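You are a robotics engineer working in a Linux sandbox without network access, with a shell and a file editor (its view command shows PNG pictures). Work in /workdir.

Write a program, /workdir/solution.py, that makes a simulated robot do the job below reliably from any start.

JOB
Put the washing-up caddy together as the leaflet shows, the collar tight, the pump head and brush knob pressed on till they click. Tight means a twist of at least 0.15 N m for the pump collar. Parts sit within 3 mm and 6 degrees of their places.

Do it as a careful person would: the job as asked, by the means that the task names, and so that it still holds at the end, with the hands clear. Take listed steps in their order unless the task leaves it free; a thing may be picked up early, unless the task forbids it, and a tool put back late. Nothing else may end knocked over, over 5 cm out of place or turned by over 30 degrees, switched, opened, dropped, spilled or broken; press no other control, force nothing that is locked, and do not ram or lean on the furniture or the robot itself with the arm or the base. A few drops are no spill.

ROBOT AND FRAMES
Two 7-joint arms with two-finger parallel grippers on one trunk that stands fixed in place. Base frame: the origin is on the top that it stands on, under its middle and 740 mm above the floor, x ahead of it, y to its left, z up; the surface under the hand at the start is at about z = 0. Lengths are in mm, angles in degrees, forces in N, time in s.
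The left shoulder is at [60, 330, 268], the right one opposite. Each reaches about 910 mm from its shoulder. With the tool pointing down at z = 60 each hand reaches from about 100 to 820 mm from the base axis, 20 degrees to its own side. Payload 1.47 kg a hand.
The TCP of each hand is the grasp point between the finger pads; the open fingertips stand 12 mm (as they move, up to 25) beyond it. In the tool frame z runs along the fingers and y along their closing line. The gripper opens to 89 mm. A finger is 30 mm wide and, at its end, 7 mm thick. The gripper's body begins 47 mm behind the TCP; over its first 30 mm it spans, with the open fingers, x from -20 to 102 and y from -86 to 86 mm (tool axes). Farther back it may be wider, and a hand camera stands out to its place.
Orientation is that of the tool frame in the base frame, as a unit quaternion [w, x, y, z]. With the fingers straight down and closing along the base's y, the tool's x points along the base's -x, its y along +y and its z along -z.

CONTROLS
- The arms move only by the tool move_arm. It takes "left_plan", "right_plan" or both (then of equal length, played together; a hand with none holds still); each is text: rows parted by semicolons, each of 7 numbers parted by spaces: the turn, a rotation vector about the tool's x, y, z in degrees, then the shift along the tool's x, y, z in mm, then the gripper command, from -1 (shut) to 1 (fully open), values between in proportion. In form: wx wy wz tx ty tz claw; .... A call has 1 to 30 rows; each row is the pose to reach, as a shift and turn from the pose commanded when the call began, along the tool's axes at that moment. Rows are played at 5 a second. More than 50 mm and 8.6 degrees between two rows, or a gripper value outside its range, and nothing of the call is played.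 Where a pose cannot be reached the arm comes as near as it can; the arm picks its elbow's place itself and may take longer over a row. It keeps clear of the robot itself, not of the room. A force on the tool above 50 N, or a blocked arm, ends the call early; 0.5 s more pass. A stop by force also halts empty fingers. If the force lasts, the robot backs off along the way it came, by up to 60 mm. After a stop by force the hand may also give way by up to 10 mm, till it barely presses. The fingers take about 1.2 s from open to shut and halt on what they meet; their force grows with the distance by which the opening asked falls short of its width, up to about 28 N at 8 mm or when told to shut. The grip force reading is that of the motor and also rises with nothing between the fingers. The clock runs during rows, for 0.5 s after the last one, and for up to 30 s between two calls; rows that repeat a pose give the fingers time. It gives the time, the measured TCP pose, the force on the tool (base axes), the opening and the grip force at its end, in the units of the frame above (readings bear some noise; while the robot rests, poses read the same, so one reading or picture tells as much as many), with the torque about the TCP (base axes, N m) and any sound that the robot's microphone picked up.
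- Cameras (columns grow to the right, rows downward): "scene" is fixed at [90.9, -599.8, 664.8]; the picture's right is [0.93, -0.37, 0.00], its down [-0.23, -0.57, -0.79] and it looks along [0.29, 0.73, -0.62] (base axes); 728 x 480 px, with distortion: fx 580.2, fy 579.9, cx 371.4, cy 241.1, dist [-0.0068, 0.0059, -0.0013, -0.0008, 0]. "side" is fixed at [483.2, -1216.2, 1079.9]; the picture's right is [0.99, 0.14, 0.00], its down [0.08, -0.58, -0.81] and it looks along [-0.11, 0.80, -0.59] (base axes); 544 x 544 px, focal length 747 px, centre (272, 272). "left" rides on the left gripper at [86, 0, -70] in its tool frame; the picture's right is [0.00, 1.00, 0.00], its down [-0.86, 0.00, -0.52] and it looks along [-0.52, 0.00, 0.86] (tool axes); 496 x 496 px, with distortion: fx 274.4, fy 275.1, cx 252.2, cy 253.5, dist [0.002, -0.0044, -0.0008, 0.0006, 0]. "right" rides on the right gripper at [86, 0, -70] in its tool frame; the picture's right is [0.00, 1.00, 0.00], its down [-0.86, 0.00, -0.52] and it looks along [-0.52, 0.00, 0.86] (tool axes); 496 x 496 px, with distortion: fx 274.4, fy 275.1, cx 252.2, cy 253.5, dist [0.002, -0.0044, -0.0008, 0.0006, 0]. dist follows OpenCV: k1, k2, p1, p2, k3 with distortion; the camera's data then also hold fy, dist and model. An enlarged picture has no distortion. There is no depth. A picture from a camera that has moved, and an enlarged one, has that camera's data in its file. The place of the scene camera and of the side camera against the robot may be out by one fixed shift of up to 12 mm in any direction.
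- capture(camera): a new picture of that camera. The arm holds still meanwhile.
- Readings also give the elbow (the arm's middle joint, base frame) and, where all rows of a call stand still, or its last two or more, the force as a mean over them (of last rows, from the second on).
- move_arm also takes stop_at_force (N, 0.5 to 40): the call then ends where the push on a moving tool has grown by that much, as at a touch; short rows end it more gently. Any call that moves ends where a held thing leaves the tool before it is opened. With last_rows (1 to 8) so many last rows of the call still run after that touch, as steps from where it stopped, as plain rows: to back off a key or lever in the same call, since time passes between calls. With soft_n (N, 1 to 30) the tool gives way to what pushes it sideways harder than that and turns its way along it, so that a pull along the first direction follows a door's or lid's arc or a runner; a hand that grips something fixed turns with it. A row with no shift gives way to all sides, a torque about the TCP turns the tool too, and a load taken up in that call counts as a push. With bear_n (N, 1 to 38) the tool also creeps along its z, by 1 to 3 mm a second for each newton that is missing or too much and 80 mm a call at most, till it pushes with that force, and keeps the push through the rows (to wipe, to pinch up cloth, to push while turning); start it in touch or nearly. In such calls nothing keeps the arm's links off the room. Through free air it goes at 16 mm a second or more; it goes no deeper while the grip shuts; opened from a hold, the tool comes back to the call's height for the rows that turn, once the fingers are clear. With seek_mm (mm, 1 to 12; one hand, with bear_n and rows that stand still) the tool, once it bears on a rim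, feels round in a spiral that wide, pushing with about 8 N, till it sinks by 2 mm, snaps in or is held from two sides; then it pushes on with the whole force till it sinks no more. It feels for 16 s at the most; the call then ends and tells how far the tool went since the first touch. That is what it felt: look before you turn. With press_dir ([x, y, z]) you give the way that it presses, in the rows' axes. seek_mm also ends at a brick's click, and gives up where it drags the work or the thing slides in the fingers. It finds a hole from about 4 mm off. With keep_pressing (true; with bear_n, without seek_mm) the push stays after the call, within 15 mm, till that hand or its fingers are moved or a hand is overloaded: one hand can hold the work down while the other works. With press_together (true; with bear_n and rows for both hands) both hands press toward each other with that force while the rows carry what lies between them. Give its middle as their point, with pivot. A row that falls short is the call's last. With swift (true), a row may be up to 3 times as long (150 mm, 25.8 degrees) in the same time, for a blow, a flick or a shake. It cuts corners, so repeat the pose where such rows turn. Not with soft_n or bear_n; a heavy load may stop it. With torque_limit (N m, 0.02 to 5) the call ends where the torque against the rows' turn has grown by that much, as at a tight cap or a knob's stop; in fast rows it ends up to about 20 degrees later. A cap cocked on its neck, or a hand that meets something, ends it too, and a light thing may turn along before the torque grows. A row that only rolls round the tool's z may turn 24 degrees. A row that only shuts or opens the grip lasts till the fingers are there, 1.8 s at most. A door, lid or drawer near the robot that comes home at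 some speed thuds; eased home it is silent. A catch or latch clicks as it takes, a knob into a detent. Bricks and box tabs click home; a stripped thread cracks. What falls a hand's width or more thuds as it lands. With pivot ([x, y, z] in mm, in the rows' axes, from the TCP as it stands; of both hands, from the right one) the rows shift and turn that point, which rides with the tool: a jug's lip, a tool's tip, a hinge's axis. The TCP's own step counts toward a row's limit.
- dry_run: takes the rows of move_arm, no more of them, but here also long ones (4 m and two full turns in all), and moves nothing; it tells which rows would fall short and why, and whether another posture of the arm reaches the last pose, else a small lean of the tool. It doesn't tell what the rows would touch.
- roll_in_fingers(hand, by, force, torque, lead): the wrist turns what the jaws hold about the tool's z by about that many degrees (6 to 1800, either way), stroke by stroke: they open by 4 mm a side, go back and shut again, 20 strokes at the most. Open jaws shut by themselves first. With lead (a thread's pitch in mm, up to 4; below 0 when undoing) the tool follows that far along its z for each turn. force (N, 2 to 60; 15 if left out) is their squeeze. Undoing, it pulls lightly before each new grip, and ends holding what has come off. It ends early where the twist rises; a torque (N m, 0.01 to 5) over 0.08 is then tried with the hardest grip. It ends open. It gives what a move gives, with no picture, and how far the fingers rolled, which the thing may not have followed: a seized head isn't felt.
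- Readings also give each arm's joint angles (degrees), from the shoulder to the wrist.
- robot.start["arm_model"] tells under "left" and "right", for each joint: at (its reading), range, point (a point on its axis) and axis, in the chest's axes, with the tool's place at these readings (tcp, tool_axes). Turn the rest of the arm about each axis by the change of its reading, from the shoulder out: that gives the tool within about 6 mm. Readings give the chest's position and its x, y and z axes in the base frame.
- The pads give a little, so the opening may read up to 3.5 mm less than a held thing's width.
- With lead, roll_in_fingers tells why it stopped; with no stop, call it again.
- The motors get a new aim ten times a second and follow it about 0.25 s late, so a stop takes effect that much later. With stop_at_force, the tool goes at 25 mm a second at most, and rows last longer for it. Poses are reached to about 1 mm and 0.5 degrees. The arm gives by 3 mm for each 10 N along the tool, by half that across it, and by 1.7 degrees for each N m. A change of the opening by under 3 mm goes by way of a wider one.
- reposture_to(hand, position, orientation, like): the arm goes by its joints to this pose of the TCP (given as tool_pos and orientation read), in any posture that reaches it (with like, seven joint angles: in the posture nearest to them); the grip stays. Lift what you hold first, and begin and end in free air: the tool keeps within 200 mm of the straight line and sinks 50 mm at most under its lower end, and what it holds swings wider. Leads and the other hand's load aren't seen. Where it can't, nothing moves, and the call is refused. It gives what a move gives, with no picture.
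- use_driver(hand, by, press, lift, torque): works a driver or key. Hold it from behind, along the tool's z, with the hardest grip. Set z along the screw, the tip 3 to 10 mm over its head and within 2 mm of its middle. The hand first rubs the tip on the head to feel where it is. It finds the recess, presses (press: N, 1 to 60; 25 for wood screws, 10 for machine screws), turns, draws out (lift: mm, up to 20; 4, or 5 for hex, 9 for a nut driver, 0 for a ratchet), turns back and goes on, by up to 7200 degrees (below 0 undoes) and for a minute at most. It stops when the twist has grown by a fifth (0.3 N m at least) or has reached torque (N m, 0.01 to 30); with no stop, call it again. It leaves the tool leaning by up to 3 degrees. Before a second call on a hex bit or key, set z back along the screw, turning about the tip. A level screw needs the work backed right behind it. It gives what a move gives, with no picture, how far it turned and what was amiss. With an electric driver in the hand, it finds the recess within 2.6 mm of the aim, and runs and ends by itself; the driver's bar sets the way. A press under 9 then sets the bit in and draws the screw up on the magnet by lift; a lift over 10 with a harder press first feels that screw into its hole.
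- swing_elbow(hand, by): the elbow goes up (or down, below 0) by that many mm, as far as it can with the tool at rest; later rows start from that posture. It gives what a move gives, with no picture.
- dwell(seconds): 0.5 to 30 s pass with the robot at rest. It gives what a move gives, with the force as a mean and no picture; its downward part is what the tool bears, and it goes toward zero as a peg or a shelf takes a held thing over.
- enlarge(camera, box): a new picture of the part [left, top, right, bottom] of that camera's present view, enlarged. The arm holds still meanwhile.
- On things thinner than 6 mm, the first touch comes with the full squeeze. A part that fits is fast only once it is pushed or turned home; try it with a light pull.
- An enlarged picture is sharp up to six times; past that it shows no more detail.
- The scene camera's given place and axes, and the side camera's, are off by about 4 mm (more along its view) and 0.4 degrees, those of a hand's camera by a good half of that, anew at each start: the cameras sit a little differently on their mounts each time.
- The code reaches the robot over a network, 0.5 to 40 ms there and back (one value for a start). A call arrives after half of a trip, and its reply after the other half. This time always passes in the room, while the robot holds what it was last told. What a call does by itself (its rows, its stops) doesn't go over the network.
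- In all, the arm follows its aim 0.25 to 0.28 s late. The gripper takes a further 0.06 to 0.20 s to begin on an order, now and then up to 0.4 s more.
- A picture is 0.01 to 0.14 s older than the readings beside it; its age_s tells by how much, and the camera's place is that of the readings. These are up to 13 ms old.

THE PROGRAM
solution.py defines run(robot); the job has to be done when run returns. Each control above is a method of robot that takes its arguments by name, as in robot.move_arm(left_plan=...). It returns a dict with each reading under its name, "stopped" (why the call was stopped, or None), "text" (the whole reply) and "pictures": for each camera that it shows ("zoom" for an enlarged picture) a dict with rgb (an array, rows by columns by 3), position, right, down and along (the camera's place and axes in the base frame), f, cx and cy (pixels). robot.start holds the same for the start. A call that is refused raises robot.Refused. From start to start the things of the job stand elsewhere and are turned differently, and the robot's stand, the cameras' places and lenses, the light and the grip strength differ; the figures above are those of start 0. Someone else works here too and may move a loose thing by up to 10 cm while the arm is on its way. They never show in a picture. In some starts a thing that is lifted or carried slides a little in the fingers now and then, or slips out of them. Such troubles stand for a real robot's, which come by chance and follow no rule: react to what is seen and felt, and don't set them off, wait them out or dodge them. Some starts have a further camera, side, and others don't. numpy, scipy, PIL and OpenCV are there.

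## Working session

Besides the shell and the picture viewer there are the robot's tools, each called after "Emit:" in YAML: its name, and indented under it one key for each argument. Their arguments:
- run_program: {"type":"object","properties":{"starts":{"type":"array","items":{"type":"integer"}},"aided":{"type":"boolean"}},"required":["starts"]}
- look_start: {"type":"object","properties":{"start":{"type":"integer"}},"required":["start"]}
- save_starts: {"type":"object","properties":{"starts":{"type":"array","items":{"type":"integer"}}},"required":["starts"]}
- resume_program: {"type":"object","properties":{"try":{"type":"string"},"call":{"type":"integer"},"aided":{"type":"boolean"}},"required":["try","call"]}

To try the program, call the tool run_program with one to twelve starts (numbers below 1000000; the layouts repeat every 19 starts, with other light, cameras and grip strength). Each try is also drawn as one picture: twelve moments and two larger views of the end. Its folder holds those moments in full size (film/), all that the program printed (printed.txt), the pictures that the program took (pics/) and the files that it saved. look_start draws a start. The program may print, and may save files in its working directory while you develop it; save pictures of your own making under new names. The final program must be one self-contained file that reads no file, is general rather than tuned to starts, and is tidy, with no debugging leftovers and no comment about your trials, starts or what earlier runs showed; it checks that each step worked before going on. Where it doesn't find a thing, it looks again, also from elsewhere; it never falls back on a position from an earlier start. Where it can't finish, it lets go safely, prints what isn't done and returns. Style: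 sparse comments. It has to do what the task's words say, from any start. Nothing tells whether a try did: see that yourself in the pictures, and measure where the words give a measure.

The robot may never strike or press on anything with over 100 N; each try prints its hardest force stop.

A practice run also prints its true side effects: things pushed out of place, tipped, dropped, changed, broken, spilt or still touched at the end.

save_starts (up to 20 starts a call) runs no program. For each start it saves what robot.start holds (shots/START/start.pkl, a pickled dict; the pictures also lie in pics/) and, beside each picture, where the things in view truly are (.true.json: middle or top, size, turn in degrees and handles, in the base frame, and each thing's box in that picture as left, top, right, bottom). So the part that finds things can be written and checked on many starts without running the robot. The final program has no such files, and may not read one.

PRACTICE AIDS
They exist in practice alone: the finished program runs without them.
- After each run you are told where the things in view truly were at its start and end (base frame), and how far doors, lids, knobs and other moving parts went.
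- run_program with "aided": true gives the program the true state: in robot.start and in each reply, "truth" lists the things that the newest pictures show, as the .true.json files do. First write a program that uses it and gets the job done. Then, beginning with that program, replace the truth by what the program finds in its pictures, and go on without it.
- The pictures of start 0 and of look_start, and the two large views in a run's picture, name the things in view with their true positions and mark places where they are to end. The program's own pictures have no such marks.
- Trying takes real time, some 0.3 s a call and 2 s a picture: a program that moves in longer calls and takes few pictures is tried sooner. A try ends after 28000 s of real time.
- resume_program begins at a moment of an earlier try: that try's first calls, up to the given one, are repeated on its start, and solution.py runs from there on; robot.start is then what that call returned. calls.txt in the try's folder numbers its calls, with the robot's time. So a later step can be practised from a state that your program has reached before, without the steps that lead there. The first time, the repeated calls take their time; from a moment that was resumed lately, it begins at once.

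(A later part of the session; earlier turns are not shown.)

Emit:
run_program:
  starts: [117,118,119,120,121,122]

```text
start 117: the program ran to its end; ended at 620 s after 326 calls; force stops 0; side effects: none; picture: runs/045_start117/film.png
truly, at the start (base frame, mm): caddy base middle [258.0, 7.0, 18.0], turned -9.0 degrees; square soap bottle middle [351.0, 273.0, 62.0], turned 72.0 degrees; soap pump middle [422.0, 199.0, 74.0], turned -81.0 degrees; sponge grate middle [297.0, -274.0, 40.0], turned -91.0 degrees; brush head middle [377.0, -236.0, 44.0], turned -91.0 degrees; cloth rail middle [441.0, -278.0, 67.0], turned -1.0 degrees; pump collar middle [270.0, 245.0, 23.0], turned 174.0 degrees; pump head middle [488.0, 12.0, 12.0], turned 81.0 degrees; brush knob middle [375.0, -337.0, 43.0], turned 138.0 degrees; rail packing middle [361.0, -276.0, 12.0], turned -91.0 degrees; leaflet middle [615.0, -20.0, 133.0], turned -90.0 degrees; pump packing middle [360.0, 230.0, 24.0], turned -81.0 degrees; yellow baby t-shirt middle [423.0, -479.0, 23.0], its own corners (two of the hem, then the upper outer ends) [[479.0, -528.0, 35.0], [327.0, -530.0, 2.0], [409.0, -384.0, 1.0], [498.0, -511.0, 27.0]], the middle of its top edge [490.0, -525.0, 2.0], 25% lying open; red baby t-shirt middle [423.0, 467.0, 20.0], its own corners (two of the hem, then the upper outer ends) [[379.0, 488.0, 1.0], [411.0, 484.0, 2.0], [361.0, 497.0, 3.0], [454.0, 413.0, 1.0]], the middle of its top edge [430.0, 536.0, 2.0], 28% lying open
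truly, at the end (base frame, mm): caddy base middle [258.0, 7.0, 18.0], turned -9.0 degrees; square soap bottle middle [177.0, 11.0, 59.0], turned 80.0 degrees; soap pump middle [177.0, 11.0, 77.0], turned -91.0 degrees; sponge grate middle [257.0, -1.0, 37.0], turned 171.0 degrees; brush head middle [336.0, -16.0, 43.0], turned -85.0 degrees; cloth rail middle [294.0, 41.0, 76.0], turned 81.0 degrees; pump collar middle [177.0, 11.0, 103.0], turned -179.0 degrees; pump head middle [187.0, 9.0, 136.0], turned -9.0 degrees; brush knob middle [336.0, -16.0, 73.0], turned 142.0 degrees; yellow baby t-shirt middle [423.0, -479.0, 23.0], its own corners (two of the hem, then the upper outer ends) [[479.0, -528.0, 35.0], [327.0, -530.0, 2.0], [409.0, -384.0, 1.0], [498.0, -511.0, 27.0]], the middle of its top edge [490.0, -525.0, 2.0], 25% lying open; red baby t-shirt middle [423.0, 467.0, 20.0], its own corners (two of the hem, then the upper outer ends) [[379.0, 488.0, 1.0], [411.0, 484.0, 2.0], [361.0, 497.0, 3.0], [454.0, 413.0, 1.0]], the middle of its top edge [430.0, 536.0, 2.0], 28% lying open; rail packing middle [362.0, -276.0, 12.0], turned -91.0 degrees
Trying again: the fingers did not close on the part
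The caddy is put together.

start 118: the program ran to its end; ended at 573 s after 306 calls; force stops 0; side effects: none; picture: runs/045_start118/film.png
truly, at the start (base frame, mm): caddy base middle [255.0, 19.0, 18.0], turned -2.0 degrees; square soap bottle middle [209.0, 269.0, 48.0], turned -95.0 degrees; soap pump middle [408.0, 233.0, 74.0], turned -87.0 degrees; sponge grate middle [281.0, -223.0, 40.0], turned -86.0 degrees; brush head middle [358.0, -177.0, 44.0], turned -86.0 degrees; cloth rail middle [426.0, -212.0, 67.0], turned 4.0 degrees; pump collar middle [481.0, 321.0, 9.0], turned 131.0 degrees; pump head middle [284.0, 350.0, 26.0], turned 64.0 degrees; brush knob middle [391.0, -280.0, 43.0], turned 148.0 degrees; pump packing middle [351.0, 270.0, 24.0], turned -87.0 degrees; leaflet middle [592.0, 39.0, 133.0], turned -88.0 degrees; rail packing middle [346.0, -218.0, 12.0], turned -86.0 degrees; red baby t-shirt middle [423.0, 517.0, 20.0], its own corners (two of the hem, then the upper outer ends) [[379.0, 538.0, 1.0], [411.0, 534.0, 2.0], [361.0, 547.0, 3.0], [453.0, 463.0, 1.0]], the middle of its top edge [430.0, 586.0, 2.0], 28% lying open; yellow baby t-shirt middle [423.0, -429.0, 23.0], its own corners (two of the hem, then the upper outer ends) [[479.0, -478.0, 35.0], [327.0, -480.0, 2.0], [409.0, -334.0, 1.0], [498.0, -461.0, 27.0]], the middle of its top edge [490.0, -475.0, 2.0], 25% lying open
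truly, at the end (base frame, mm): caddy base middle [255.0, 19.0, 18.0], turned -2.0 degrees; square soap bottle middle [175.0, 12.0, 59.0], turned -92.0 degrees; soap pump middle [175.0, 12.0, 77.0], turned -137.0 degrees; sponge grate middle [255.0, 10.0, 37.0], turned 178.0 degrees; brush head middle [335.0, 6.0, 43.0], turned -72.0 degrees; cloth rail middle [287.0, 55.0, 76.0], turned -92.0 degrees; pump collar middle [175.0, 12.0, 103.0], turned 81.0 degrees; pump head middle [185.0, 11.0, 136.0], turned -2.0 degrees; brush knob middle [335.0, 6.0, 73.0], turned 146.0 degrees; red baby t-shirt middle [423.0, 517.0, 20.0], its own corners (two of the hem, then the upper outer ends) [[379.0, 538.0, 1.0], [411.0, 534.0, 2.0], [361.0, 547.0, 3.0], [453.0, 463.0, 1.0]], the middle of its top edge [430.0, 586.0, 2.0], 28% lying open; yellow baby t-shirt middle [423.0, -429.0, 23.0], its own corners (two of the hem, then the upper outer ends) [[479.0, -478.0, 35.0], [327.0, -480.0, 2.0], [409.0, -334.0, 1.0], [498.0, -461.0, 27.0]], the middle of its top edge [490.0, -475.0, 2.0], 25% lying open; pump packing middle [351.0, 270.0, 24.0], turned -87.0 degrees
The caddy is put together.

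start 119: the program ran to its end; ended at 640 s after 327 calls; force stops 0; side effects: none; picture: runs/045_start119/film.png
truly, at the start (base frame, mm): caddy base middle [301.0, -26.0, 18.0], turned 120.0 degrees; square soap bottle middle [352.0, 273.0, 62.0], turned 58.0 degrees; soap pump middle [410.0, 180.0, 74.0], turned -90.0 degrees; sponge grate middle [281.0, -255.0, 40.0], turned -91.0 degrees; brush head middle [361.0, -216.0, 44.0], turned -91.0 degrees; cloth rail middle [426.0, -257.0, 67.0], turned -1.0 degrees; pump collar middle [275.0, 348.0, 9.0], turned -135.0 degrees; pump head middle [333.0, 137.0, 26.0], turned 0.0 degrees; brush knob middle [360.0, -296.0, 43.0], turned -91.0 degrees; leaflet middle [591.0, -8.0, 133.0], turned -87.0 degrees; rail packing middle [346.0, -256.0, 12.0], turned -91.0 degrees; pump packing middle [355.0, 220.0, 24.0], turned -90.0 degrees; red baby t-shirt middle [423.0, 467.0, 20.0], its own corners (two of the hem, then the upper outer ends) [[379.0, 488.0, 1.0], [411.0, 484.0, 2.0], [361.0, 497.0, 3.0], [454.0, 413.0, 1.0]], the middle of its top edge [430.0, 536.0, 2.0], 28% lying open; yellow baby t-shirt middle [423.0, -479.0, 23.0], its own corners (two of the hem, then the upper outer ends) [[479.0, -528.0, 35.0], [327.0, -530.0, 2.0], [409.0, -384.0, 1.0], [498.0, -511.0, 27.0]], the middle of its top edge [490.0, -525.0, 2.0], 25% lying open
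truly, at the end (base frame, mm): caddy base middle [301.0, -26.0, 18.0], turned 120.0 degrees; square soap bottle middle [349.0, -90.0, 59.0], turned 30.0 degrees; soap pump middle [349.0, -90.0, 77.0], turned -91.0 degrees; sponge grate middle [309.0, -21.0, 37.0], turned -60.0 degrees; brush head middle [268.0, 47.0, 43.0], turned -138.0 degrees; cloth rail middle [255.0, -18.0, 76.0], turned 30.0 degrees; pump collar middle [349.0, -90.0, 103.0], turned -7.0 degrees; pump head middle [344.0, -82.0, 137.0], turned 120.0 degrees; brush knob middle [268.0, 47.0, 73.0], turned -90.0 degrees; yellow baby t-shirt middle [423.0, -479.0, 23.0], its own corners (two of the hem, then the upper outer ends) [[479.0, -528.0, 35.0], [327.0, -530.0, 2.0], [409.0, -384.0, 1.0], [498.0, -511.0, 27.0]], the middle of its top edge [490.0, -525.0, 2.0], 25% lying open; red baby t-shirt middle [423.0, 467.0, 20.0], its own corners (two of the hem, then the upper outer ends) [[379.0, 488.0, 1.0], [411.0, 484.0, 2.0], [361.0, 497.0, 3.0], [454.0, 413.0, 1.0]], the middle of its top edge [430.0, 536.0, 2.0], 28% lying open; rail packing middle [346.0, -256.0, 12.0], turned -91.0 degrees
The caddy is put together.

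start 120: the program ran to its end; ended at 604 s after 309 calls; force stops 0; side effects: none; picture: runs/045_start120/film.png
truly, at the start (base frame, mm): caddy base middle [361.0, 84.0, 18.0], turned 94.0 degrees; square soap bottle middle [149.0, 424.0, 53.0], turned -67.0 degrees; soap pump middle [336.0, 289.0, 74.0], turned -98.0 degrees; sponge grate middle [197.0, -95.0, 40.0], turned -177.0 degrees; brush head middle [286.0, -120.0, 44.0], turned -21.0 degrees; cloth rail middle [355.0, -146.0, 67.0], turned 2.0 degrees; pump collar middle [183.0, 204.0, 9.0], turned 160.0 degrees; pump head middle [388.0, 249.0, 12.0], turned -167.0 degrees; brush knob middle [322.0, -204.0, 43.0], turned -77.0 degrees; leaflet middle [557.0, 65.0, 133.0], turned -90.0 degrees; rail packing middle [275.0, -150.0, 12.0], turned -88.0 degrees; pump packing middle [287.0, 336.0, 24.0], turned -98.0 degrees; yellow baby t-shirt middle [373.0, -379.0, 23.0], its own corners (two of the hem, then the upper outer ends) [[429.0, -428.0, 35.0], [277.0, -430.0, 2.0], [359.0, -284.0, 1.0], [448.0, -411.0, 27.0]], the middle of its top edge [440.0, -425.0, 2.0], 25% lying open
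truly, at the end (base frame, mm): caddy base middle [361.0, 84.0, 18.0], turned 94.0 degrees; square soap bottle middle [375.0, 5.0, 59.0], turned 4.0 degrees; soap pump middle [375.0, 6.0, 77.0], turned -104.0 degrees; sponge grate middle [370.0, 85.0, 37.0], turned 94.0 degrees; brush head middle [365.0, 164.0, 43.0], turned 10.0 degrees; cloth rail middle [321.0, 111.0, 76.0], turned 4.0 degrees; pump collar middle [375.0, 5.0, 103.0], turned -118.0 degrees; pump head middle [374.0, 15.0, 137.0], turned 93.0 degrees; brush knob middle [365.0, 164.0, 73.0], turned -44.0 degrees; red baby t-shirt middle [373.0, 567.0, 20.0], its own corners (two of the hem, then the upper outer ends) [[329.0, 588.0, 1.0], [361.0, 584.0, 2.0], [311.0, 597.0, 3.0], [403.0, 513.0, 1.0]], the middle of its top edge [380.0, 636.0, 2.0], 28% lying open; yellow baby t-shirt middle [373.0, -379.0, 23.0], its own corners (two of the hem, then the upper outer ends) [[429.0, -428.0, 35.0], [277.0, -430.0, 2.0], [359.0, -284.0, 1.0], [448.0, -411.0, 27.0]], the middle of its top edge [440.0, -425.0, 2.0], 25% lying open; pump packing middle [287.0, 336.0, 24.0], turned -98.0 degrees
The caddy is put together.

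start 121: the program ran to its end; ended at 635 s after 328 calls; force stops 0; side effects: none; picture: runs/045_start121/film.png
truly, at the start (base frame, mm): caddy base middle [354.0, 26.0, 18.0], turned -106.0 degrees; square soap bottle middle [517.0, 332.0, 53.0], turned -41.0 degrees; soap pump middle [428.0, 233.0, 74.0], turned -86.0 degrees; sponge grate middle [243.0, -219.0, 40.0], turned -86.0 degrees; brush head middle [320.0, -173.0, 44.0], turned -86.0 degrees; cloth rail middle [388.0, -208.0, 67.0], turned 4.0 degrees; pump collar middle [361.0, 277.0, 23.0], turned -165.0 degrees; pump head middle [219.0, 334.0, 12.0], turned -177.0 degrees; brush knob middle [339.0, -237.0, 43.0], turned 39.0 degrees; leaflet middle [593.0, -79.0, 133.0], turned -90.0 degrees; rail packing middle [308.0, -214.0, 12.0], turned -86.0 degrees; pump packing middle [370.0, 269.0, 24.0], turned -86.0 degrees; yellow baby t-shirt middle [423.0, -429.0, 23.0], its own corners (two of the hem, then the upper outer ends) [[479.0, -478.0, 35.0], [327.0, -480.0, 2.0], [409.0, -334.0, 1.0], [498.0, -461.0, 27.0]], the middle of its top edge [490.0, -475.0, 2.0], 25% lying open
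truly, at the end (base frame, mm): caddy base middle [354.0, 26.0, 18.0], turned -106.0 degrees; square soap bottle middle [367.0, 105.0, 59.0], turned -17.0 degrees; soap pump middle [368.0, 106.0, 77.0], turned -90.0 degrees; sponge grate middle [345.0, 29.0, 37.0], turned 74.0 degrees; brush head middle [324.0, -49.0, 43.0], turned -41.0 degrees; cloth rail middle [383.0, -14.0, 76.0], turned 164.0 degrees; pump collar middle [367.0, 105.0, 103.0], turned 149.0 degrees; pump head middle [365.0, 97.0, 137.0], turned -108.0 degrees; brush knob middle [324.0, -49.0, 73.0], turned 28.0 degrees; red baby t-shirt middle [423.0, 517.0, 20.0], its own corners (two of the hem, then the upper outer ends) [[379.0, 538.0, 1.0], [411.0, 534.0, 2.0], [361.0, 547.0, 3.0], [453.0, 463.0, 1.0]], the middle of its top edge [430.0, 586.0, 2.0], 28% lying open; yellow baby t-shirt middle [423.0, -429.0, 23.0], its own corners (two of the hem, then the upper outer ends) [[479.0, -478.0, 35.0], [327.0, -480.0, 2.0], [409.0, -334.0, 1.0], [498.0, -461.0, 27.0]], the middle of its top edge [490.0, -475.0, 2.0], 25% lying open; pump packing middle [370.0, 269.0, 24.0], turned -86.0 degrees
The caddy is put together.

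start 122: the program ran to its end; ended at 609 s after 328 calls; force stops 0; side effects: none; picture: runs/045_start122/film.png
truly, at the start (base frame, mm): caddy base middle [209.0, -93.0, 18.0], turned -3.0 degrees; square soap bottle middle [212.0, 185.0, 48.0], turned -4.0 degrees; soap pump middle [431.0, 131.0, 74.0], turned -91.0 degrees; sponge grate middle [251.0, -307.0, 40.0], turned -97.0 degrees; brush head middle [335.0, -278.0, 44.0], turned -97.0 degrees; cloth rail middle [394.0, -325.0, 67.0], turned -7.0 degrees; pump collar middle [507.0, 276.0, 9.0], turned 41.0 degrees; pump head middle [451.0, -15.0, 12.0], turned -178.0 degrees; brush knob middle [313.0, -380.0, 43.0], turned 34.0 degrees; pump packing middle [376.0, 172.0, 24.0], turned -91.0 degrees; rail packing middle [315.0, -315.0, 12.0], turned -97.0 degrees; leaflet middle [603.0, -136.0, 133.0], turned -90.0 degrees; red baby t-shirt middle [423.0, 417.0, 20.0], its own corners (two of the hem, then the upper outer ends) [[379.0, 438.0, 1.0], [411.0, 434.0, 2.0], [361.0, 447.0, 3.0], [454.0, 363.0, 1.0]], the middle of its top edge [430.0, 486.0, 2.0], 28% lying open; yellow baby t-shirt middle [423.0, -529.0, 23.0], its own corners (two of the hem, then the upper outer ends) [[479.0, -578.0, 35.0], [327.0, -580.0, 2.0], [409.0, -434.0, 1.0], [498.0, -561.0, 27.0]], the middle of its top edge [490.0, -575.0, 2.0], 25% lying open
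truly, at the end (base frame, mm): caddy base middle [209.0, -92.0, 18.0], turned -3.0 degrees; square soap bottle middle [129.0, -97.0, 59.0], turned -3.0 degrees; soap pump middle [129.0, -97.0, 77.0], turned -94.0 degrees; sponge grate middle [209.0, -102.0, 37.0], turned 177.0 degrees; brush head middle [289.0, -107.0, 43.0], turned -85.0 degrees; cloth rail middle [242.0, -54.0, 76.0], turned -93.0 degrees; pump collar middle [129.0, -97.0, 103.0], turned -52.0 degrees; pump head middle [138.0, -97.0, 136.0], turned -3.0 degrees; brush knob middle [289.0, -107.0, 73.0], turned 42.0 degrees; yellow baby t-shirt middle [423.0, -529.0, 23.0], its own corners (two of the hem, then the upper outer ends) [[479.0, -578.0, 35.0], [327.0, -580.0, 2.0], [409.0, -434.0, 1.0], [498.0, -561.0, 27.0]], the middle of its top edge [490.0, -575.0, 2.0], 25% lying open; red baby t-shirt middle [423.0, 417.0, 20.0], its own corners (two of the hem, then the upper outer ends) [[379.0, 438.0, 1.0], [411.0, 434.0, 2.0], [361.0, 447.0, 3.0], [454.0, 363.0, 1.0]], the middle of its top edge [430.0, 486.0, 2.0], 28% lying open; rail packing middle [315.0, -315.0, 12.0], turned -97.0 degrees
The caddy is put together.
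```

```bash
cd /workdir && cat dev/ends.py && tail -3 dev/ends.txt && cat >> dev/ends.txt <<'E'
117 258 7 -9 | 177 11 59 80 | 177 11 77 -91 | 257 -1 37 171 | 336 -16 43 -85 | 294 41 76 81 | 177 11 103 -179 | 187 9 136 -9 | 336 -16 73 142
118 255 19 -2 | 175 12 59 -92 | 175 12 77 -137 | 255 10 37 178 | 335 6 43 -72 | 287 55 76 -92 | 175 12 103 81 | 185 11 136 -2 | 335 6 73 146
119 301 -26 120 | 349 -90 59 30 | 349 -90 77 -91 | 309 -21 37 -60 | 268 47 43 -138 | 255 -18 76 30 | 349 -90 103 -7 | 344 -82 137 120 | 268 47 73 -90
120 361 84 94 | 375 5 59 4 | 375 6 77 -104 | 370 85 37 94 | 365 164 43 10 | 321 111 76 4 | 375 5 103 -118 | 374 15 137 93 | 365 164 73 -44
121 354 26 -106 | 367 105 59 -17 | 368 106 77 -90 | 345 29 37 74 | 324 -49 43 -41 | 383 -14 76 164 | 367 105 103 149 | 365 97 137 -108 | 324 -49 73 28
122 209 -92 -3 | 129 -97 59 -3 | 129 -97 77 -94 | 209 -102 37 177 | 289 -107 43 -85 | 242 -54 76 -93 | 129 -97 103 -52 | 138 -97 136 -3 | 289 -107 73 42
E
python dev/ends.py | tail -8; for s in 117 118 119 120 121 122; do echo $s; grep -i "roll_in\|snap" runs/045_start$s/calls.txt | cut -c1-260; done
```

```text
import numpy as np
P=[('bottle',-80,-9.3,59,0,90),('pump',-80,-9.3,77.25,0,0),('grate',0,-9.3,37.25,0,180),('brush',80,-9.3,43,0,0),('rail',30,37.7,75.4,90,180),('collar',-80,-9.3,103.5,0,0),('head',-70.65,-9.3,136.7,0,360),('knob',80,-9.3,72.5,0,0)]
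for l in open('/workdir/dev/ends.txt'):
    if l[0]=='#': continue
    g=[np.array(x.split(),float) for x in l.split('|')];n,bx,by,a=g[0];c,s=np.cos(np.radians(a)),np.sin(np.radians(a));o=[]
    for (name,x,y,z,yaw,per),v in zip(P,g[1:]):
        d=np.linalg.norm(v[:3]-[bx+c*x-s*y,by+s*x+c*y,z]);r=abs((v[3]-a-yaw+per/2)%per-per/2) if per else 0
        o.append((d,r,name))
    print(int(n),'worst %.1f mm (%s), %.0f deg (%s)'%(max(o)[0],max(o)[2],*max(o,key=lambda t:t[1])[1:]))
109 337 73 -87 | 325 152 59 93 | 324 152 77 0 | 328 72 37 -87 | 333 -7 43 0 | 375 46 76 3 | 325 152 103 0 | 325 143 137 -85 | 333 -7 73 0
110 234 3 18 | 160 -31 59 -162 | 161 -32 77 0 | 236 -6 37 -162 | 313 19 43 0 | 251 48 76 -72 | 160 -31 103 0 | 170 -29 136 18 | 313 19 73 0
111 347 91 14 | 271 62 59 -76 | 272 62 77 0 | 348 81 37 -166 | 427 101 43 0 | 367 133 76 104 | 271 62 103 0 | 281 64 136 15 | 427 101 73 0
110 worst 1.5 mm (head), 0 deg (bottle)
111 worst 1.9 mm (rail), 1 deg (head)
117 worst 1.6 mm (rail), 1 deg (bottle)
118 worst 1.7 mm (head), 0 deg (bottle)
119 worst 2.0 mm (rail), 0 deg (bottle)
120 worst 1.5 mm (head), 1 deg (head)
121 worst 1.4 mm (rail), 2 deg (head)
122 worst 2.3 mm (rail), 0 deg (bottle)
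117
150 314.0 s roll_in_fingers
151 352.5 s roll_in_fingers
118
139 286.7 s roll_in_fingers
140 324.3 s roll_in_fingers
119
161 350.1 s roll_in_fingers
162 386.9 s roll_in_fingers
120
146 331.9 s roll_in_fingers
147 369.6 s roll_in_fingers
121
137 302.4 s roll_in_fingers
138 340.5 s roll_in_fingers
122
160 319.0 s roll_in_fingers
161 355.6 s roll_in_fingers
```

View /workdir/runs/045_start117/film.png

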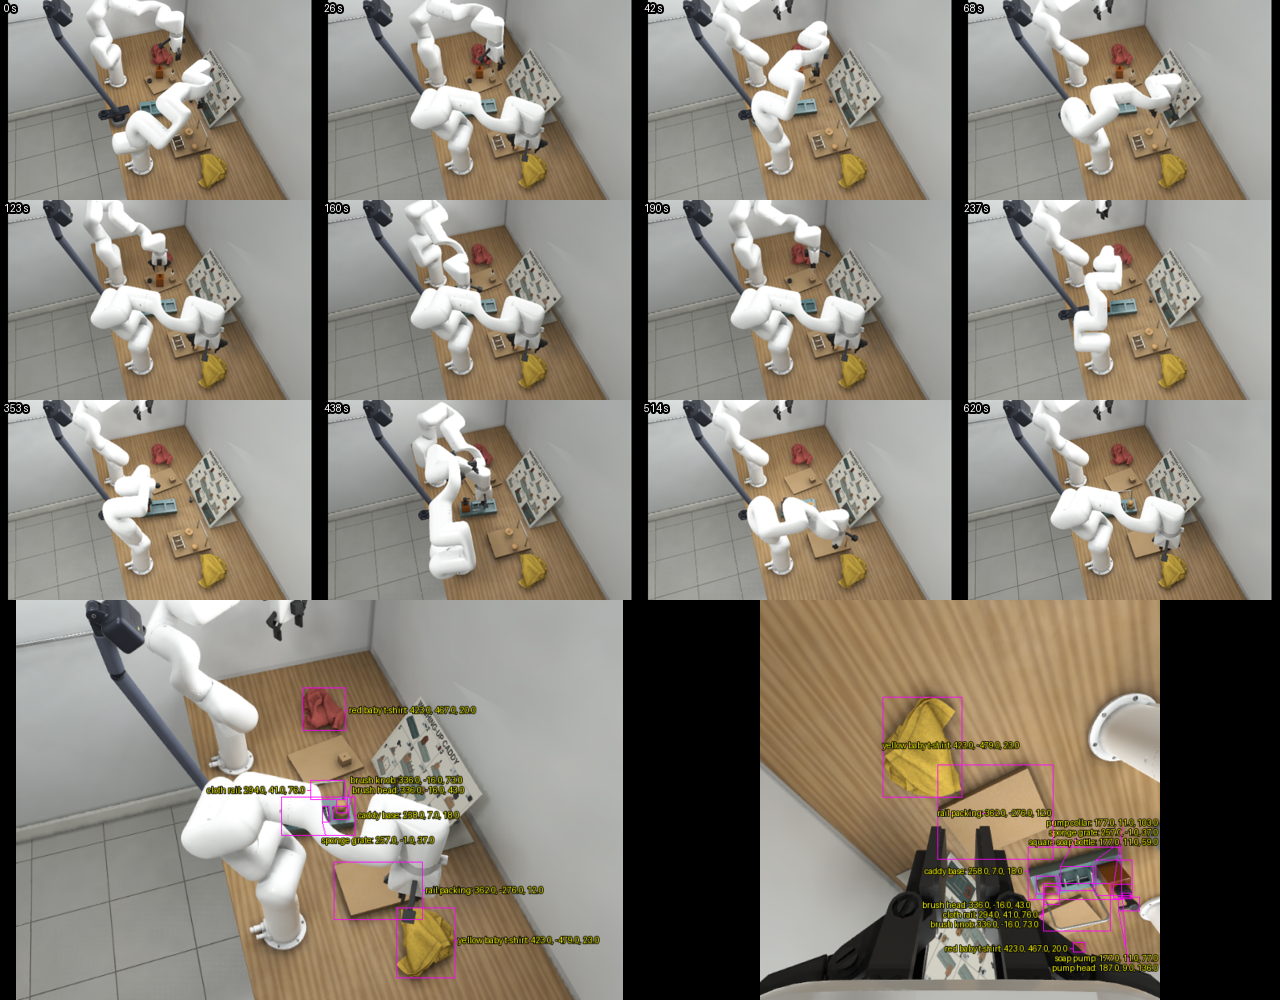

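Emit:
run_program:
  starts: [123,124,125,127,128,129]

```text
start 123: the program ran to its end; ended at 547 s after 290 calls; force stops 0; side effects: none; picture: runs/046_start123/film.png
truly, at the start (base frame, mm): caddy base middle [275.0, -31.0, 18.0], turned -131.0 degrees; square soap bottle middle [195.0, 248.0, 48.0], turned 170.0 degrees; soap pump middle [394.0, 177.0, 74.0], turned -90.0 degrees; sponge grate middle [297.0, -279.0, 40.0], turned -93.0 degrees; brush head middle [340.0, -200.0, 44.0], turned -4.0 degrees; cloth rail middle [442.0, -262.0, 67.0], turned -2.0 degrees; pump collar middle [442.0, -18.0, 9.0], turned 158.0 degrees; pump head middle [385.0, 323.0, 12.0], turned 176.0 degrees; brush knob middle [372.0, -314.0, 43.0], turned -109.0 degrees; leaflet middle [595.0, -128.0, 133.0], turned -89.0 degrees; pump packing middle [338.0, 217.0, 24.0], turned -90.0 degrees; rail packing middle [362.0, -260.0, 12.0], turned -92.0 degrees; yellow baby t-shirt middle [423.0, -479.0, 23.0], its own corners (two of the hem, then the upper outer ends) [[479.0, -528.0, 35.0], [327.0, -530.0, 2.0], [409.0, -384.0, 1.0], [498.0, -511.0, 27.0]], the middle of its top edge [490.0, -525.0, 2.0], 25% lying open
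truly, at the end (base frame, mm): caddy base middle [275.0, -31.0, 18.0], turned -131.0 degrees; square soap bottle middle [320.0, 36.0, 59.0], turned 140.0 degrees; soap pump middle [320.0, 36.0, 77.0], turned -83.0 degrees; sponge grate middle [268.0, -25.0, 37.0], turned 50.0 degrees; brush head middle [216.0, -86.0, 43.0], turned -45.0 degrees; cloth rail middle [284.0, -79.0, 76.0], turned 139.0 degrees; pump collar middle [320.0, 36.0, 103.0], turned 172.0 degrees; pump head middle [314.0, 29.0, 136.0], turned -131.0 degrees; brush knob middle [216.0, -86.0, 73.0], turned -102.0 degrees; yellow baby t-shirt middle [423.0, -479.0, 23.0], its own corners (two of the hem, then the upper outer ends) [[479.0, -528.0, 35.0], [327.0, -530.0, 2.0], [409.0, -384.0, 1.0], [498.0, -511.0, 27.0]], the middle of its top edge [490.0, -525.0, 2.0], 25% lying open; red baby t-shirt middle [423.0, 467.0, 20.0], its own corners (two of the hem, then the upper outer ends) [[379.0, 488.0, 1.0], [411.0, 484.0, 2.0], [361.0, 497.0, 3.0], [454.0, 413.0, 1.0]], the middle of its top edge [430.0, 536.0, 2.0], 28% lying open; rail packing middle [361.0, -260.0, 12.0], turned -92.0 degrees
The caddy is put together.

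start 124: the program ran to its end; ended at 582 s after 300 calls; force stops 0; side effects: none; picture: runs/046_start124/film.png
truly, at the start (base frame, mm): caddy base middle [232.0, 126.0, 18.0], turned 177.0 degrees; square soap bottle middle [532.0, 473.0, 26.0], turned 29.0 degrees; soap pump middle [402.0, 325.0, 74.0], turned -85.0 degrees; sponge grate middle [253.0, -148.0, 40.0], turned 92.0 degrees; brush head middle [336.0, -80.0, 44.0], turned -86.0 degrees; cloth rail middle [404.0, -116.0, 67.0], turned 4.0 degrees; pump collar middle [338.0, 308.0, 23.0], turned -177.0 degrees; pump head middle [390.0, 440.0, 26.0], turned 82.0 degrees; brush knob middle [342.0, -160.0, 43.0], turned -86.0 degrees; leaflet middle [584.0, 155.0, 133.0], turned -91.0 degrees; pump packing middle [344.0, 360.0, 24.0], turned -85.0 degrees; rail packing middle [324.0, -121.0, 12.0], turned -86.0 degrees; red baby t-shirt middle [423.0, 617.0, 20.0], its own corners (two of the hem, then the upper outer ends) [[379.0, 638.0, 1.0], [411.0, 634.0, 2.0], [361.0, 647.0, 3.0], [454.0, 563.0, 1.0]], the middle of its top edge [431.0, 686.0, 2.0], 28% lying open; yellow baby t-shirt middle [423.0, -330.0, 23.0], its own corners (two of the hem, then the upper outer ends) [[479.0, -378.0, 35.0], [327.0, -380.0, 2.0], [409.0, -234.0, 1.0], [498.0, -361.0, 27.0]], the middle of its top edge [489.0, -375.0, 2.0], 25% lying open
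truly, at the end (base frame, mm): caddy base middle [232.0, 126.0, 18.0], turned 177.0 degrees; square soap bottle middle [313.0, 131.0, 59.0], turned 87.0 degrees; soap pump middle [313.0, 130.0, 77.0], turned -89.0 degrees; sponge grate middle [233.0, 135.0, 37.0], turned 177.0 degrees; brush head middle [154.0, 140.0, 43.0], turned -116.0 degrees; cloth rail middle [201.0, 90.0, 76.0], turned 87.0 degrees; pump collar middle [313.0, 131.0, 103.0], turned 175.0 degrees; pump head middle [303.0, 131.0, 137.0], turned 176.0 degrees; brush knob middle [154.0, 140.0, 73.0], turned -100.0 degrees; red baby t-shirt middle [423.0, 617.0, 20.0], its own corners (two of the hem, then the upper outer ends) [[379.0, 638.0, 1.0], [411.0, 634.0, 2.0], [361.0, 647.0, 3.0], [454.0, 563.0, 1.0]], the middle of its top edge [431.0, 686.0, 2.0], 28% lying open; pump packing middle [344.0, 360.0, 24.0], turned -85.0 degrees; yellow baby t-shirt middle [423.0, -330.0, 23.0], its own corners (two of the hem, then the upper outer ends) [[479.0, -378.0, 35.0], [327.0, -380.0, 2.0], [409.0, -234.0, 1.0], [498.0, -361.0, 27.0]], the middle of its top edge [489.0, -375.0, 2.0], 25% lying open
The caddy is put together.

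start 125: the program ran to its end; ended at 674 s after 346 calls; force stops 0; side effects: none; picture: runs/046_start125/film.png
truly, at the start (base frame, mm): caddy base middle [236.0, -64.0, 18.0], turned -17.0 degrees; square soap bottle middle [306.0, 269.0, 62.0], turned 37.0 degrees; soap pump middle [385.0, 196.0, 74.0], turned -80.0 degrees; sponge grate middle [290.0, -266.0, 40.0], turned -86.0 degrees; brush head middle [367.0, -221.0, 44.0], turned -86.0 degrees; cloth rail middle [434.0, -256.0, 67.0], turned 4.0 degrees; pump collar middle [438.0, -4.0, 9.0], turned -179.0 degrees; pump head middle [363.0, 113.0, 9.0], turned -7.0 degrees; brush knob middle [372.0, -300.0, 43.0], turned -86.0 degrees; rail packing middle [355.0, -262.0, 12.0], turned -86.0 degrees; leaflet middle [610.0, -61.0, 133.0], turned -93.0 degrees; pump packing middle [324.0, 226.0, 24.0], turned -80.0 degrees; yellow baby t-shirt middle [423.0, -479.0, 23.0], its own corners (two of the hem, then the upper outer ends) [[479.0, -528.0, 35.0], [327.0, -530.0, 2.0], [409.0, -384.0, 1.0], [498.0, -511.0, 27.0]], the middle of its top edge [490.0, -525.0, 2.0], 25% lying open
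truly, at the end (base frame, mm): caddy base middle [236.0, -63.0, 18.0], turned -18.0 degrees; square soap bottle middle [157.0, -48.0, 59.0], turned 73.0 degrees; soap pump middle [157.0, -48.0, 77.0], turned -83.0 degrees; sponge grate middle [234.0, -72.0, 37.0], turned 162.0 degrees; brush head middle [310.0, -97.0, 43.0], turned -88.0 degrees; cloth rail middle [276.0, -36.0, 76.0], turned -107.0 degrees; pump collar middle [157.0, -48.0, 103.0], turned 157.0 degrees; pump head middle [166.0, -51.0, 136.0], turned -17.0 degrees; brush knob middle [310.0, -97.0, 73.0], turned -87.0 degrees; yellow baby t-shirt middle [423.0, -479.0, 23.0], its own corners (two of the hem, then the upper outer ends) [[479.0, -528.0, 35.0], [327.0, -530.0, 2.0], [409.0, -384.0, 1.0], [498.0, -511.0, 27.0]], the middle of its top edge [490.0, -525.0, 2.0], 25% lying open; red baby t-shirt middle [423.0, 467.0, 20.0], its own corners (two of the hem, then the upper outer ends) [[379.0, 488.0, 1.0], [411.0, 484.0, 2.0], [361.0, 497.0, 3.0], [454.0, 413.0, 1.0]], the middle of its top edge [430.0, 536.0, 2.0], 28% lying open; rail packing middle [355.0, -262.0, 12.0], turned -86.0 degrees
The caddy is put together.

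start 127: the program ran to its end; ended at 554 s after 288 calls; force stops 0; side effects: none; picture: runs/046_start127/film.png
truly, at the start (base frame, mm): caddy base middle [393.0, 40.0, 18.0], turned -117.0 degrees; square soap bottle middle [230.0, 95.0, 48.0], turned -92.0 degrees; soap pump middle [407.0, 240.0, 74.0], turned -93.0 degrees; sponge grate middle [288.0, -260.0, 40.0], turned 175.0 degrees; brush head middle [371.0, -178.0, 44.0], turned -97.0 degrees; cloth rail middle [431.0, -225.0, 67.0], turned -7.0 degrees; pump collar middle [351.0, 297.0, 23.0], turned 126.0 degrees; pump head middle [311.0, 379.0, 12.0], turned -99.0 degrees; brush knob middle [362.0, -257.0, 43.0], turned -97.0 degrees; rail packing middle [352.0, -215.0, 12.0], turned -97.0 degrees; leaflet middle [608.0, 24.0, 133.0], turned -90.0 degrees; pump packing middle [354.0, 283.0, 24.0], turned -93.0 degrees; yellow baby t-shirt middle [423.0, -429.0, 23.0], its own corners (two of the hem, then the upper outer ends) [[479.0, -478.0, 35.0], [327.0, -480.0, 2.0], [409.0, -334.0, 1.0], [498.0, -461.0, 27.0]], the middle of its top edge [490.0, -475.0, 2.0], 25% lying open; red baby t-shirt middle [423.0, 517.0, 20.0], its own corners (two of the hem, then the upper outer ends) [[379.0, 538.0, 1.0], [411.0, 534.0, 2.0], [361.0, 547.0, 3.0], [453.0, 463.0, 1.0]], the middle of its top edge [430.0, 586.0, 2.0], 28% lying open
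truly, at the end (base frame, mm): caddy base middle [393.0, 40.0, 18.0], turned -117.0 degrees; square soap bottle middle [421.0, 115.0, 59.0], turned -118.0 degrees; soap pump middle [421.0, 115.0, 77.0], turned -108.0 degrees; sponge grate middle [385.0, 44.0, 37.0], turned -117.0 degrees; brush head middle [349.0, -27.0, 43.0], turned -49.0 degrees; cloth rail middle [415.0, -5.0, 76.0], turned -27.0 degrees; pump collar middle [421.0, 115.0, 103.0], turned 16.0 degrees; pump head middle [417.0, 107.0, 136.0], turned -117.0 degrees; brush knob middle [349.0, -27.0, 73.0], turned -92.0 degrees; red baby t-shirt middle [423.0, 517.0, 20.0], its own corners (two of the hem, then the upper outer ends) [[379.0, 538.0, 1.0], [411.0, 534.0, 2.0], [361.0, 547.0, 3.0], [453.0, 463.0, 1.0]], the middle of its top edge [430.0, 586.0, 2.0], 28% lying open; yellow baby t-shirt middle [423.0, -429.0, 23.0], its own corners (two of the hem, then the upper outer ends) [[479.0, -478.0, 35.0], [327.0, -480.0, 2.0], [409.0, -334.0, 1.0], [498.0, -461.0, 27.0]], the middle of its top edge [490.0, -475.0, 2.0], 25% lying open; pump packing middle [354.0, 283.0, 24.0], turned -94.0 degrees
The caddy is put together.

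start 128: the program ran to its end; ended at 556 s after 290 calls; force stops 0; side effects: none; picture: runs/046_start128/film.png
truly, at the start (base frame, mm): caddy base middle [337.0, 73.0, 18.0], turned -87.0 degrees; square soap bottle middle [455.0, 81.0, 48.0], turned 167.0 degrees; soap pump middle [425.0, 278.0, 74.0], turned -86.0 degrees; sponge grate middle [273.0, -170.0, 40.0], turned -92.0 degrees; brush head middle [354.0, -134.0, 44.0], turned -92.0 degrees; cloth rail middle [418.0, -176.0, 67.0], turned -2.0 degrees; pump collar middle [235.0, 13.0, 9.0], turned 103.0 degrees; pump head middle [220.0, 243.0, 12.0], turned -112.0 degrees; brush knob middle [351.0, -214.0, 43.0], turned -92.0 degrees; leaflet middle [609.0, 46.0, 133.0], turned -90.0 degrees; pump packing middle [367.0, 314.0, 24.0], turned -86.0 degrees; rail packing middle [338.0, -173.0, 12.0], turned -92.0 degrees; yellow baby t-shirt middle [423.0, -380.0, 23.0], its own corners (two of the hem, then the upper outer ends) [[479.0, -428.0, 35.0], [327.0, -430.0, 2.0], [409.0, -284.0, 1.0], [498.0, -411.0, 27.0]], the middle of its top edge [489.0, -425.0, 2.0], 25% lying open
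truly, at the end (base frame, mm): caddy base middle [337.0, 73.0, 18.0], turned -87.0 degrees; square soap bottle middle [325.0, 153.0, 59.0], turned 93.0 degrees; soap pump middle [325.0, 153.0, 77.0], turned -96.0 degrees; sponge grate middle [329.0, 73.0, 37.0], turned -87.0 degrees; brush head middle [333.0, -8.0, 43.0], turned -134.0 degrees; cloth rail middle [379.0, 45.0, 76.0], turned 3.0 degrees; pump collar middle [325.0, 153.0, 103.0], turned 168.0 degrees; pump head middle [325.0, 143.0, 136.0], turned -86.0 degrees; brush knob middle [333.0, -8.0, 73.0], turned -90.0 degrees; red baby t-shirt middle [423.0, 567.0, 20.0], its own corners (two of the hem, then the upper outer ends) [[379.0, 588.0, 1.0], [411.0, 584.0, 2.0], [361.0, 597.0, 3.0], [454.0, 513.0, 1.0]], the middle of its top edge [431.0, 636.0, 2.0], 28% lying open; yellow baby t-shirt middle [423.0, -380.0, 23.0], its own corners (two of the hem, then the upper outer ends) [[479.0, -428.0, 35.0], [327.0, -430.0, 2.0], [409.0, -284.0, 1.0], [498.0, -411.0, 27.0]], the middle of its top edge [489.0, -425.0, 2.0], 25% lying open; pump packing middle [367.0, 314.0, 24.0], turned -86.0 degrees
The caddy is put together.

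start 129: the program ran to its end; ended at 580 s after 306 calls; force stops 0; side effects: none; picture: runs/046_start129/film.png
truly, at the start (base frame, mm): caddy base middle [234.0, 3.0, 18.0], turned 18.0 degrees; square soap bottle middle [307.0, 293.0, 62.0], turned 162.0 degrees; soap pump middle [360.0, 230.0, 74.0], turned -90.0 degrees; sponge grate middle [229.0, -193.0, 40.0], turned -98.0 degrees; brush head middle [314.0, -166.0, 44.0], turned -98.0 degrees; cloth rail middle [373.0, -215.0, 67.0], turned -8.0 degrees; pump collar middle [157.0, 195.0, 9.0], turned 81.0 degrees; pump head middle [301.0, 198.0, 26.0], turned -79.0 degrees; brush knob middle [318.0, -255.0, 43.0], turned -103.0 degrees; leaflet middle [545.0, 40.0, 133.0], turned -86.0 degrees; rail packing middle [294.0, -203.0, 12.0], turned -98.0 degrees; pump packing middle [305.0, 270.0, 24.0], turned -90.0 degrees; yellow baby t-shirt middle [373.0, -429.0, 23.0], its own corners (two of the hem, then the upper outer ends) [[429.0, -478.0, 35.0], [277.0, -480.0, 2.0], [359.0, -334.0, 1.0], [448.0, -461.0, 27.0]], the middle of its top edge [440.0, -475.0, 2.0], 25% lying open; red baby t-shirt middle [373.0, 517.0, 20.0], its own corners (two of the hem, then the upper outer ends) [[329.0, 538.0, 1.0], [361.0, 534.0, 2.0], [311.0, 547.0, 3.0], [403.0, 463.0, 1.0]], the middle of its top edge [380.0, 586.0, 2.0], 28% lying open
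truly, at the end (base frame, mm): caddy base middle [234.0, 3.0, 18.0], turned 18.0 degrees; square soap bottle middle [161.0, -30.0, 59.0], turned -162.0 degrees; soap pump middle [160.0, -30.0, 77.0], turned -104.0 degrees; sponge grate middle [237.0, -5.0, 37.0], turned -162.0 degrees; brush head middle [314.0, 20.0, 43.0], turned -81.0 degrees; cloth rail middle [251.0, 50.0, 76.0], turned -72.0 degrees; pump collar middle [161.0, -30.0, 103.0], turned 81.0 degrees; pump head middle [169.0, -27.0, 136.0], turned 17.0 degrees; brush knob middle [314.0, 20.0, 73.0], turned -101.0 degrees; red baby t-shirt middle [373.0, 517.0, 20.0], its own corners (two of the hem, then the upper outer ends) [[329.0, 538.0, 1.0], [361.0, 534.0, 2.0], [311.0, 547.0, 3.0], [403.0, 463.0, 1.0]], the middle of its top edge [380.0, 586.0, 2.0], 28% lying open; yellow baby t-shirt middle [373.0, -429.0, 23.0], its own corners (two of the hem, then the upper outer ends) [[429.0, -478.0, 35.0], [277.0, -480.0, 2.0], [359.0, -334.0, 1.0], [448.0, -461.0, 27.0]], the middle of its top edge [440.0, -475.0, 2.0], 25% lying open; pump packing middle [305.0, 269.0, 24.0], turned -90.0 degrees
The caddy is put together.
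```

```bash
cd /workdir && ls runs/045_start117 && cat runs/045_start117/printed.txt && sed -n 45,150p runs/045_start117/calls.txt | tr '\n' ';' | cut -c1-3500; ls runs/045_start117/pics | grep png | tr '\n' ' '; cat dev/pm.py
```

```text
calls.txt
film
film.png
pics
printed.txt
solution.py
Trying again: the fingers did not close on the part
The caddy is put together.
45 69.3 s reposture_to;46 69.3 s enlarge;47 71.8 s reposture_to;48 74.1 s reposture_to;49 74.1 s enlarge;50 75.9 s reposture_to;51 77.4 s reposture_to;52 77.5 s enlarge;53 109.8 s reposture_to;54 112.2 s reposture_to;55 114.1 s move_arm;56 115.7 s reposture_to;57 115.7 s enlarge;58 117.2 s move_arm;59 119.3 s move_arm;60 120.9 s move_arm;61 122.7 s move_arm;62 125.8 s move_arm;63 127.1 s reposture_to;64 127.1 s enlarge;65 129.6 s reposture_to;66 131.7 s reposture_to;67 131.8 s enlarge;68 133.9 s reposture_to;69 134.0 s enlarge;70 136.4 s reposture_to;71 138.5 s reposture_to;72 138.5 s enlarge;73 151.1 s reposture_to;74 151.1 s enlarge;75 152.6 s move_arm;76 154.8 s move_arm;77 156.4 s move_arm;78 158.4 s move_arm;79 160.3 s reposture_to;80 161.3 s move_arm;81 164.3 s reposture_to;82 164.4 s enlarge;83 164.4 s enlarge;84 164.4 s enlarge;85 164.5 s enlarge;86 166.2 s move_arm;87 170.1 s move_arm;88 171.8 s move_arm;89 174.1 s move_arm;90 174.1 s enlarge;91 174.2 s enlarge;92 178.4 s reposture_to;93 179.8 s move_arm;94 182.3 s reposture_to;95 182.3 s enlarge;96 184.6 s move_arm;97 186.9 s move_arm;98 188.1 s move_arm;99 190.4 s move_arm;100 192.7 s reposture_to;101 194.4 s move_arm;102 196.7 s reposture_to;103 199.3 s reposture_to;104 201.3 s reposture_to;105 203.1 s reposture_to;106 204.0 s reposture_to;107 204.1 s enlarge;108 204.1 s enlarge;109 205.7 s move_arm;110 212.4 s move_arm;111 213.6 s move_arm;112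 215.9 s move_arm;113 215.9 s enlarge;114 216.0 s enlarge;115 221.2 s reposture_to;116 223.3 s reposture_to;117 224.8 s reposture_to;118 226.1 s move_arm;119 228.9 s reposture_to;120 230.3 s reposture_to;121 231.5 s reposture_to;122 233.1 s reposture_to;123 233.1 s enlarge;124 234.6 s move_arm;125 237.0 s move_arm;126 238.3 s move_arm;127 240.3 s move_arm;128 241.7 s reposture_to;129 243.2 s reposture_to;130 244.2 s move_arm;131 246.7 s move_arm;132 248.3 s reposture_to;133 249.7 s reposture_to;134 249.7 s enlarge;135 249.8 s enlarge;136 251.4 s move_arm;137 256.3 s move_arm;138 257.2 s move_arm;139 259.6 s move_arm;140 259.6 s enlarge;141 259.6 s enlarge;142 263.1 s reposture_to;143 264.4 s reposture_to;144 265.4 s move_arm;145 266.3 s reposture_to;146 266.4 s enlarge;147 267.9 s move_arm;148 270.0 s move_arm;149 271.4 s move_arm;150 314.0 s roll_in_fingers;
000_left.png 000_right.png 000_scene.png 000_side.png 011_zoom.png 012_zoom.png 014_zoom.png 015_zoom.png 020_zoom.png 021_zoom.png 027_zoom.png 028_zoom.png 030_zoom.png 031_zoom.png 036_zoom.png 037_zoom.png 045_zoom.png 048_zoom.png 051_zoom.png 057_zoom.png 061_zoom.png 064_zoom.png 071_zoom.png 079_zoom.png 083_zoom.png 085_zoom.png 089_zoom.png 092_zoom.png 101_zoom.png 102_zoom.png 103_zoom.png 104_zoom.png 110_zoom.png 111_zoom.png 116_zoom.png 130_zoom.png 131_zoom.png 137_zoom.png 138_zoom.png 148_zoom.png 161_zoom.png 162_zoom.png 167_zoom.png 168_zoom.png 174_zoom.png 189_zoom.png 193_zoom.png 197_zoom.png 209_zoom.png 210_zoom.png 216_zoom.png 217_zoom.png 224_zoom.png 239_zoom.png 240_zoom.png 241_zoom.png 242_zoom.png 249_zoom.png 250_zoom.png 257_zoom.png 270_zoom.png 271_zoom.png 272_zoom.png 273_zoom.png 279_zoom.png 280_zoom.png 288_zoom.png 302_zoom.png 303_zoom.png 308_zoom.png 309_zoom.png 317_zoom.png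 327_zoom.png 328_zoom.png 329_zoom.png 330_zoom.png 346_zoom.png 347_zoom.png 351_zoom.png 354_zoom.png 361_zoom.png 364_zoom.png import sys,cv2,numpy as np,json
run=sys.argv[1];S=int(sys.argv[2]);C=int(sys.argv[3]);ims=[]
for k in sys.argv[4:]:
    im=cv2.resize(cv2.imread(f'/workdir/runs/{run}/pics/{int(k):03d}_zoom.png'),(S,S),interpolation=cv2.INTER_AREA)
    cv2.putText(im,k,(4,20),0,0.7,(0,255,255),2);ims.append(im)
ims+=[0*ims[0]]*(-len(ims)%C)
cv2.imwrite('/workdir/v/m.png',np.vstack([np.hstack(ims[i:i+C]) for i in range(0,len(ims),C)]))
```

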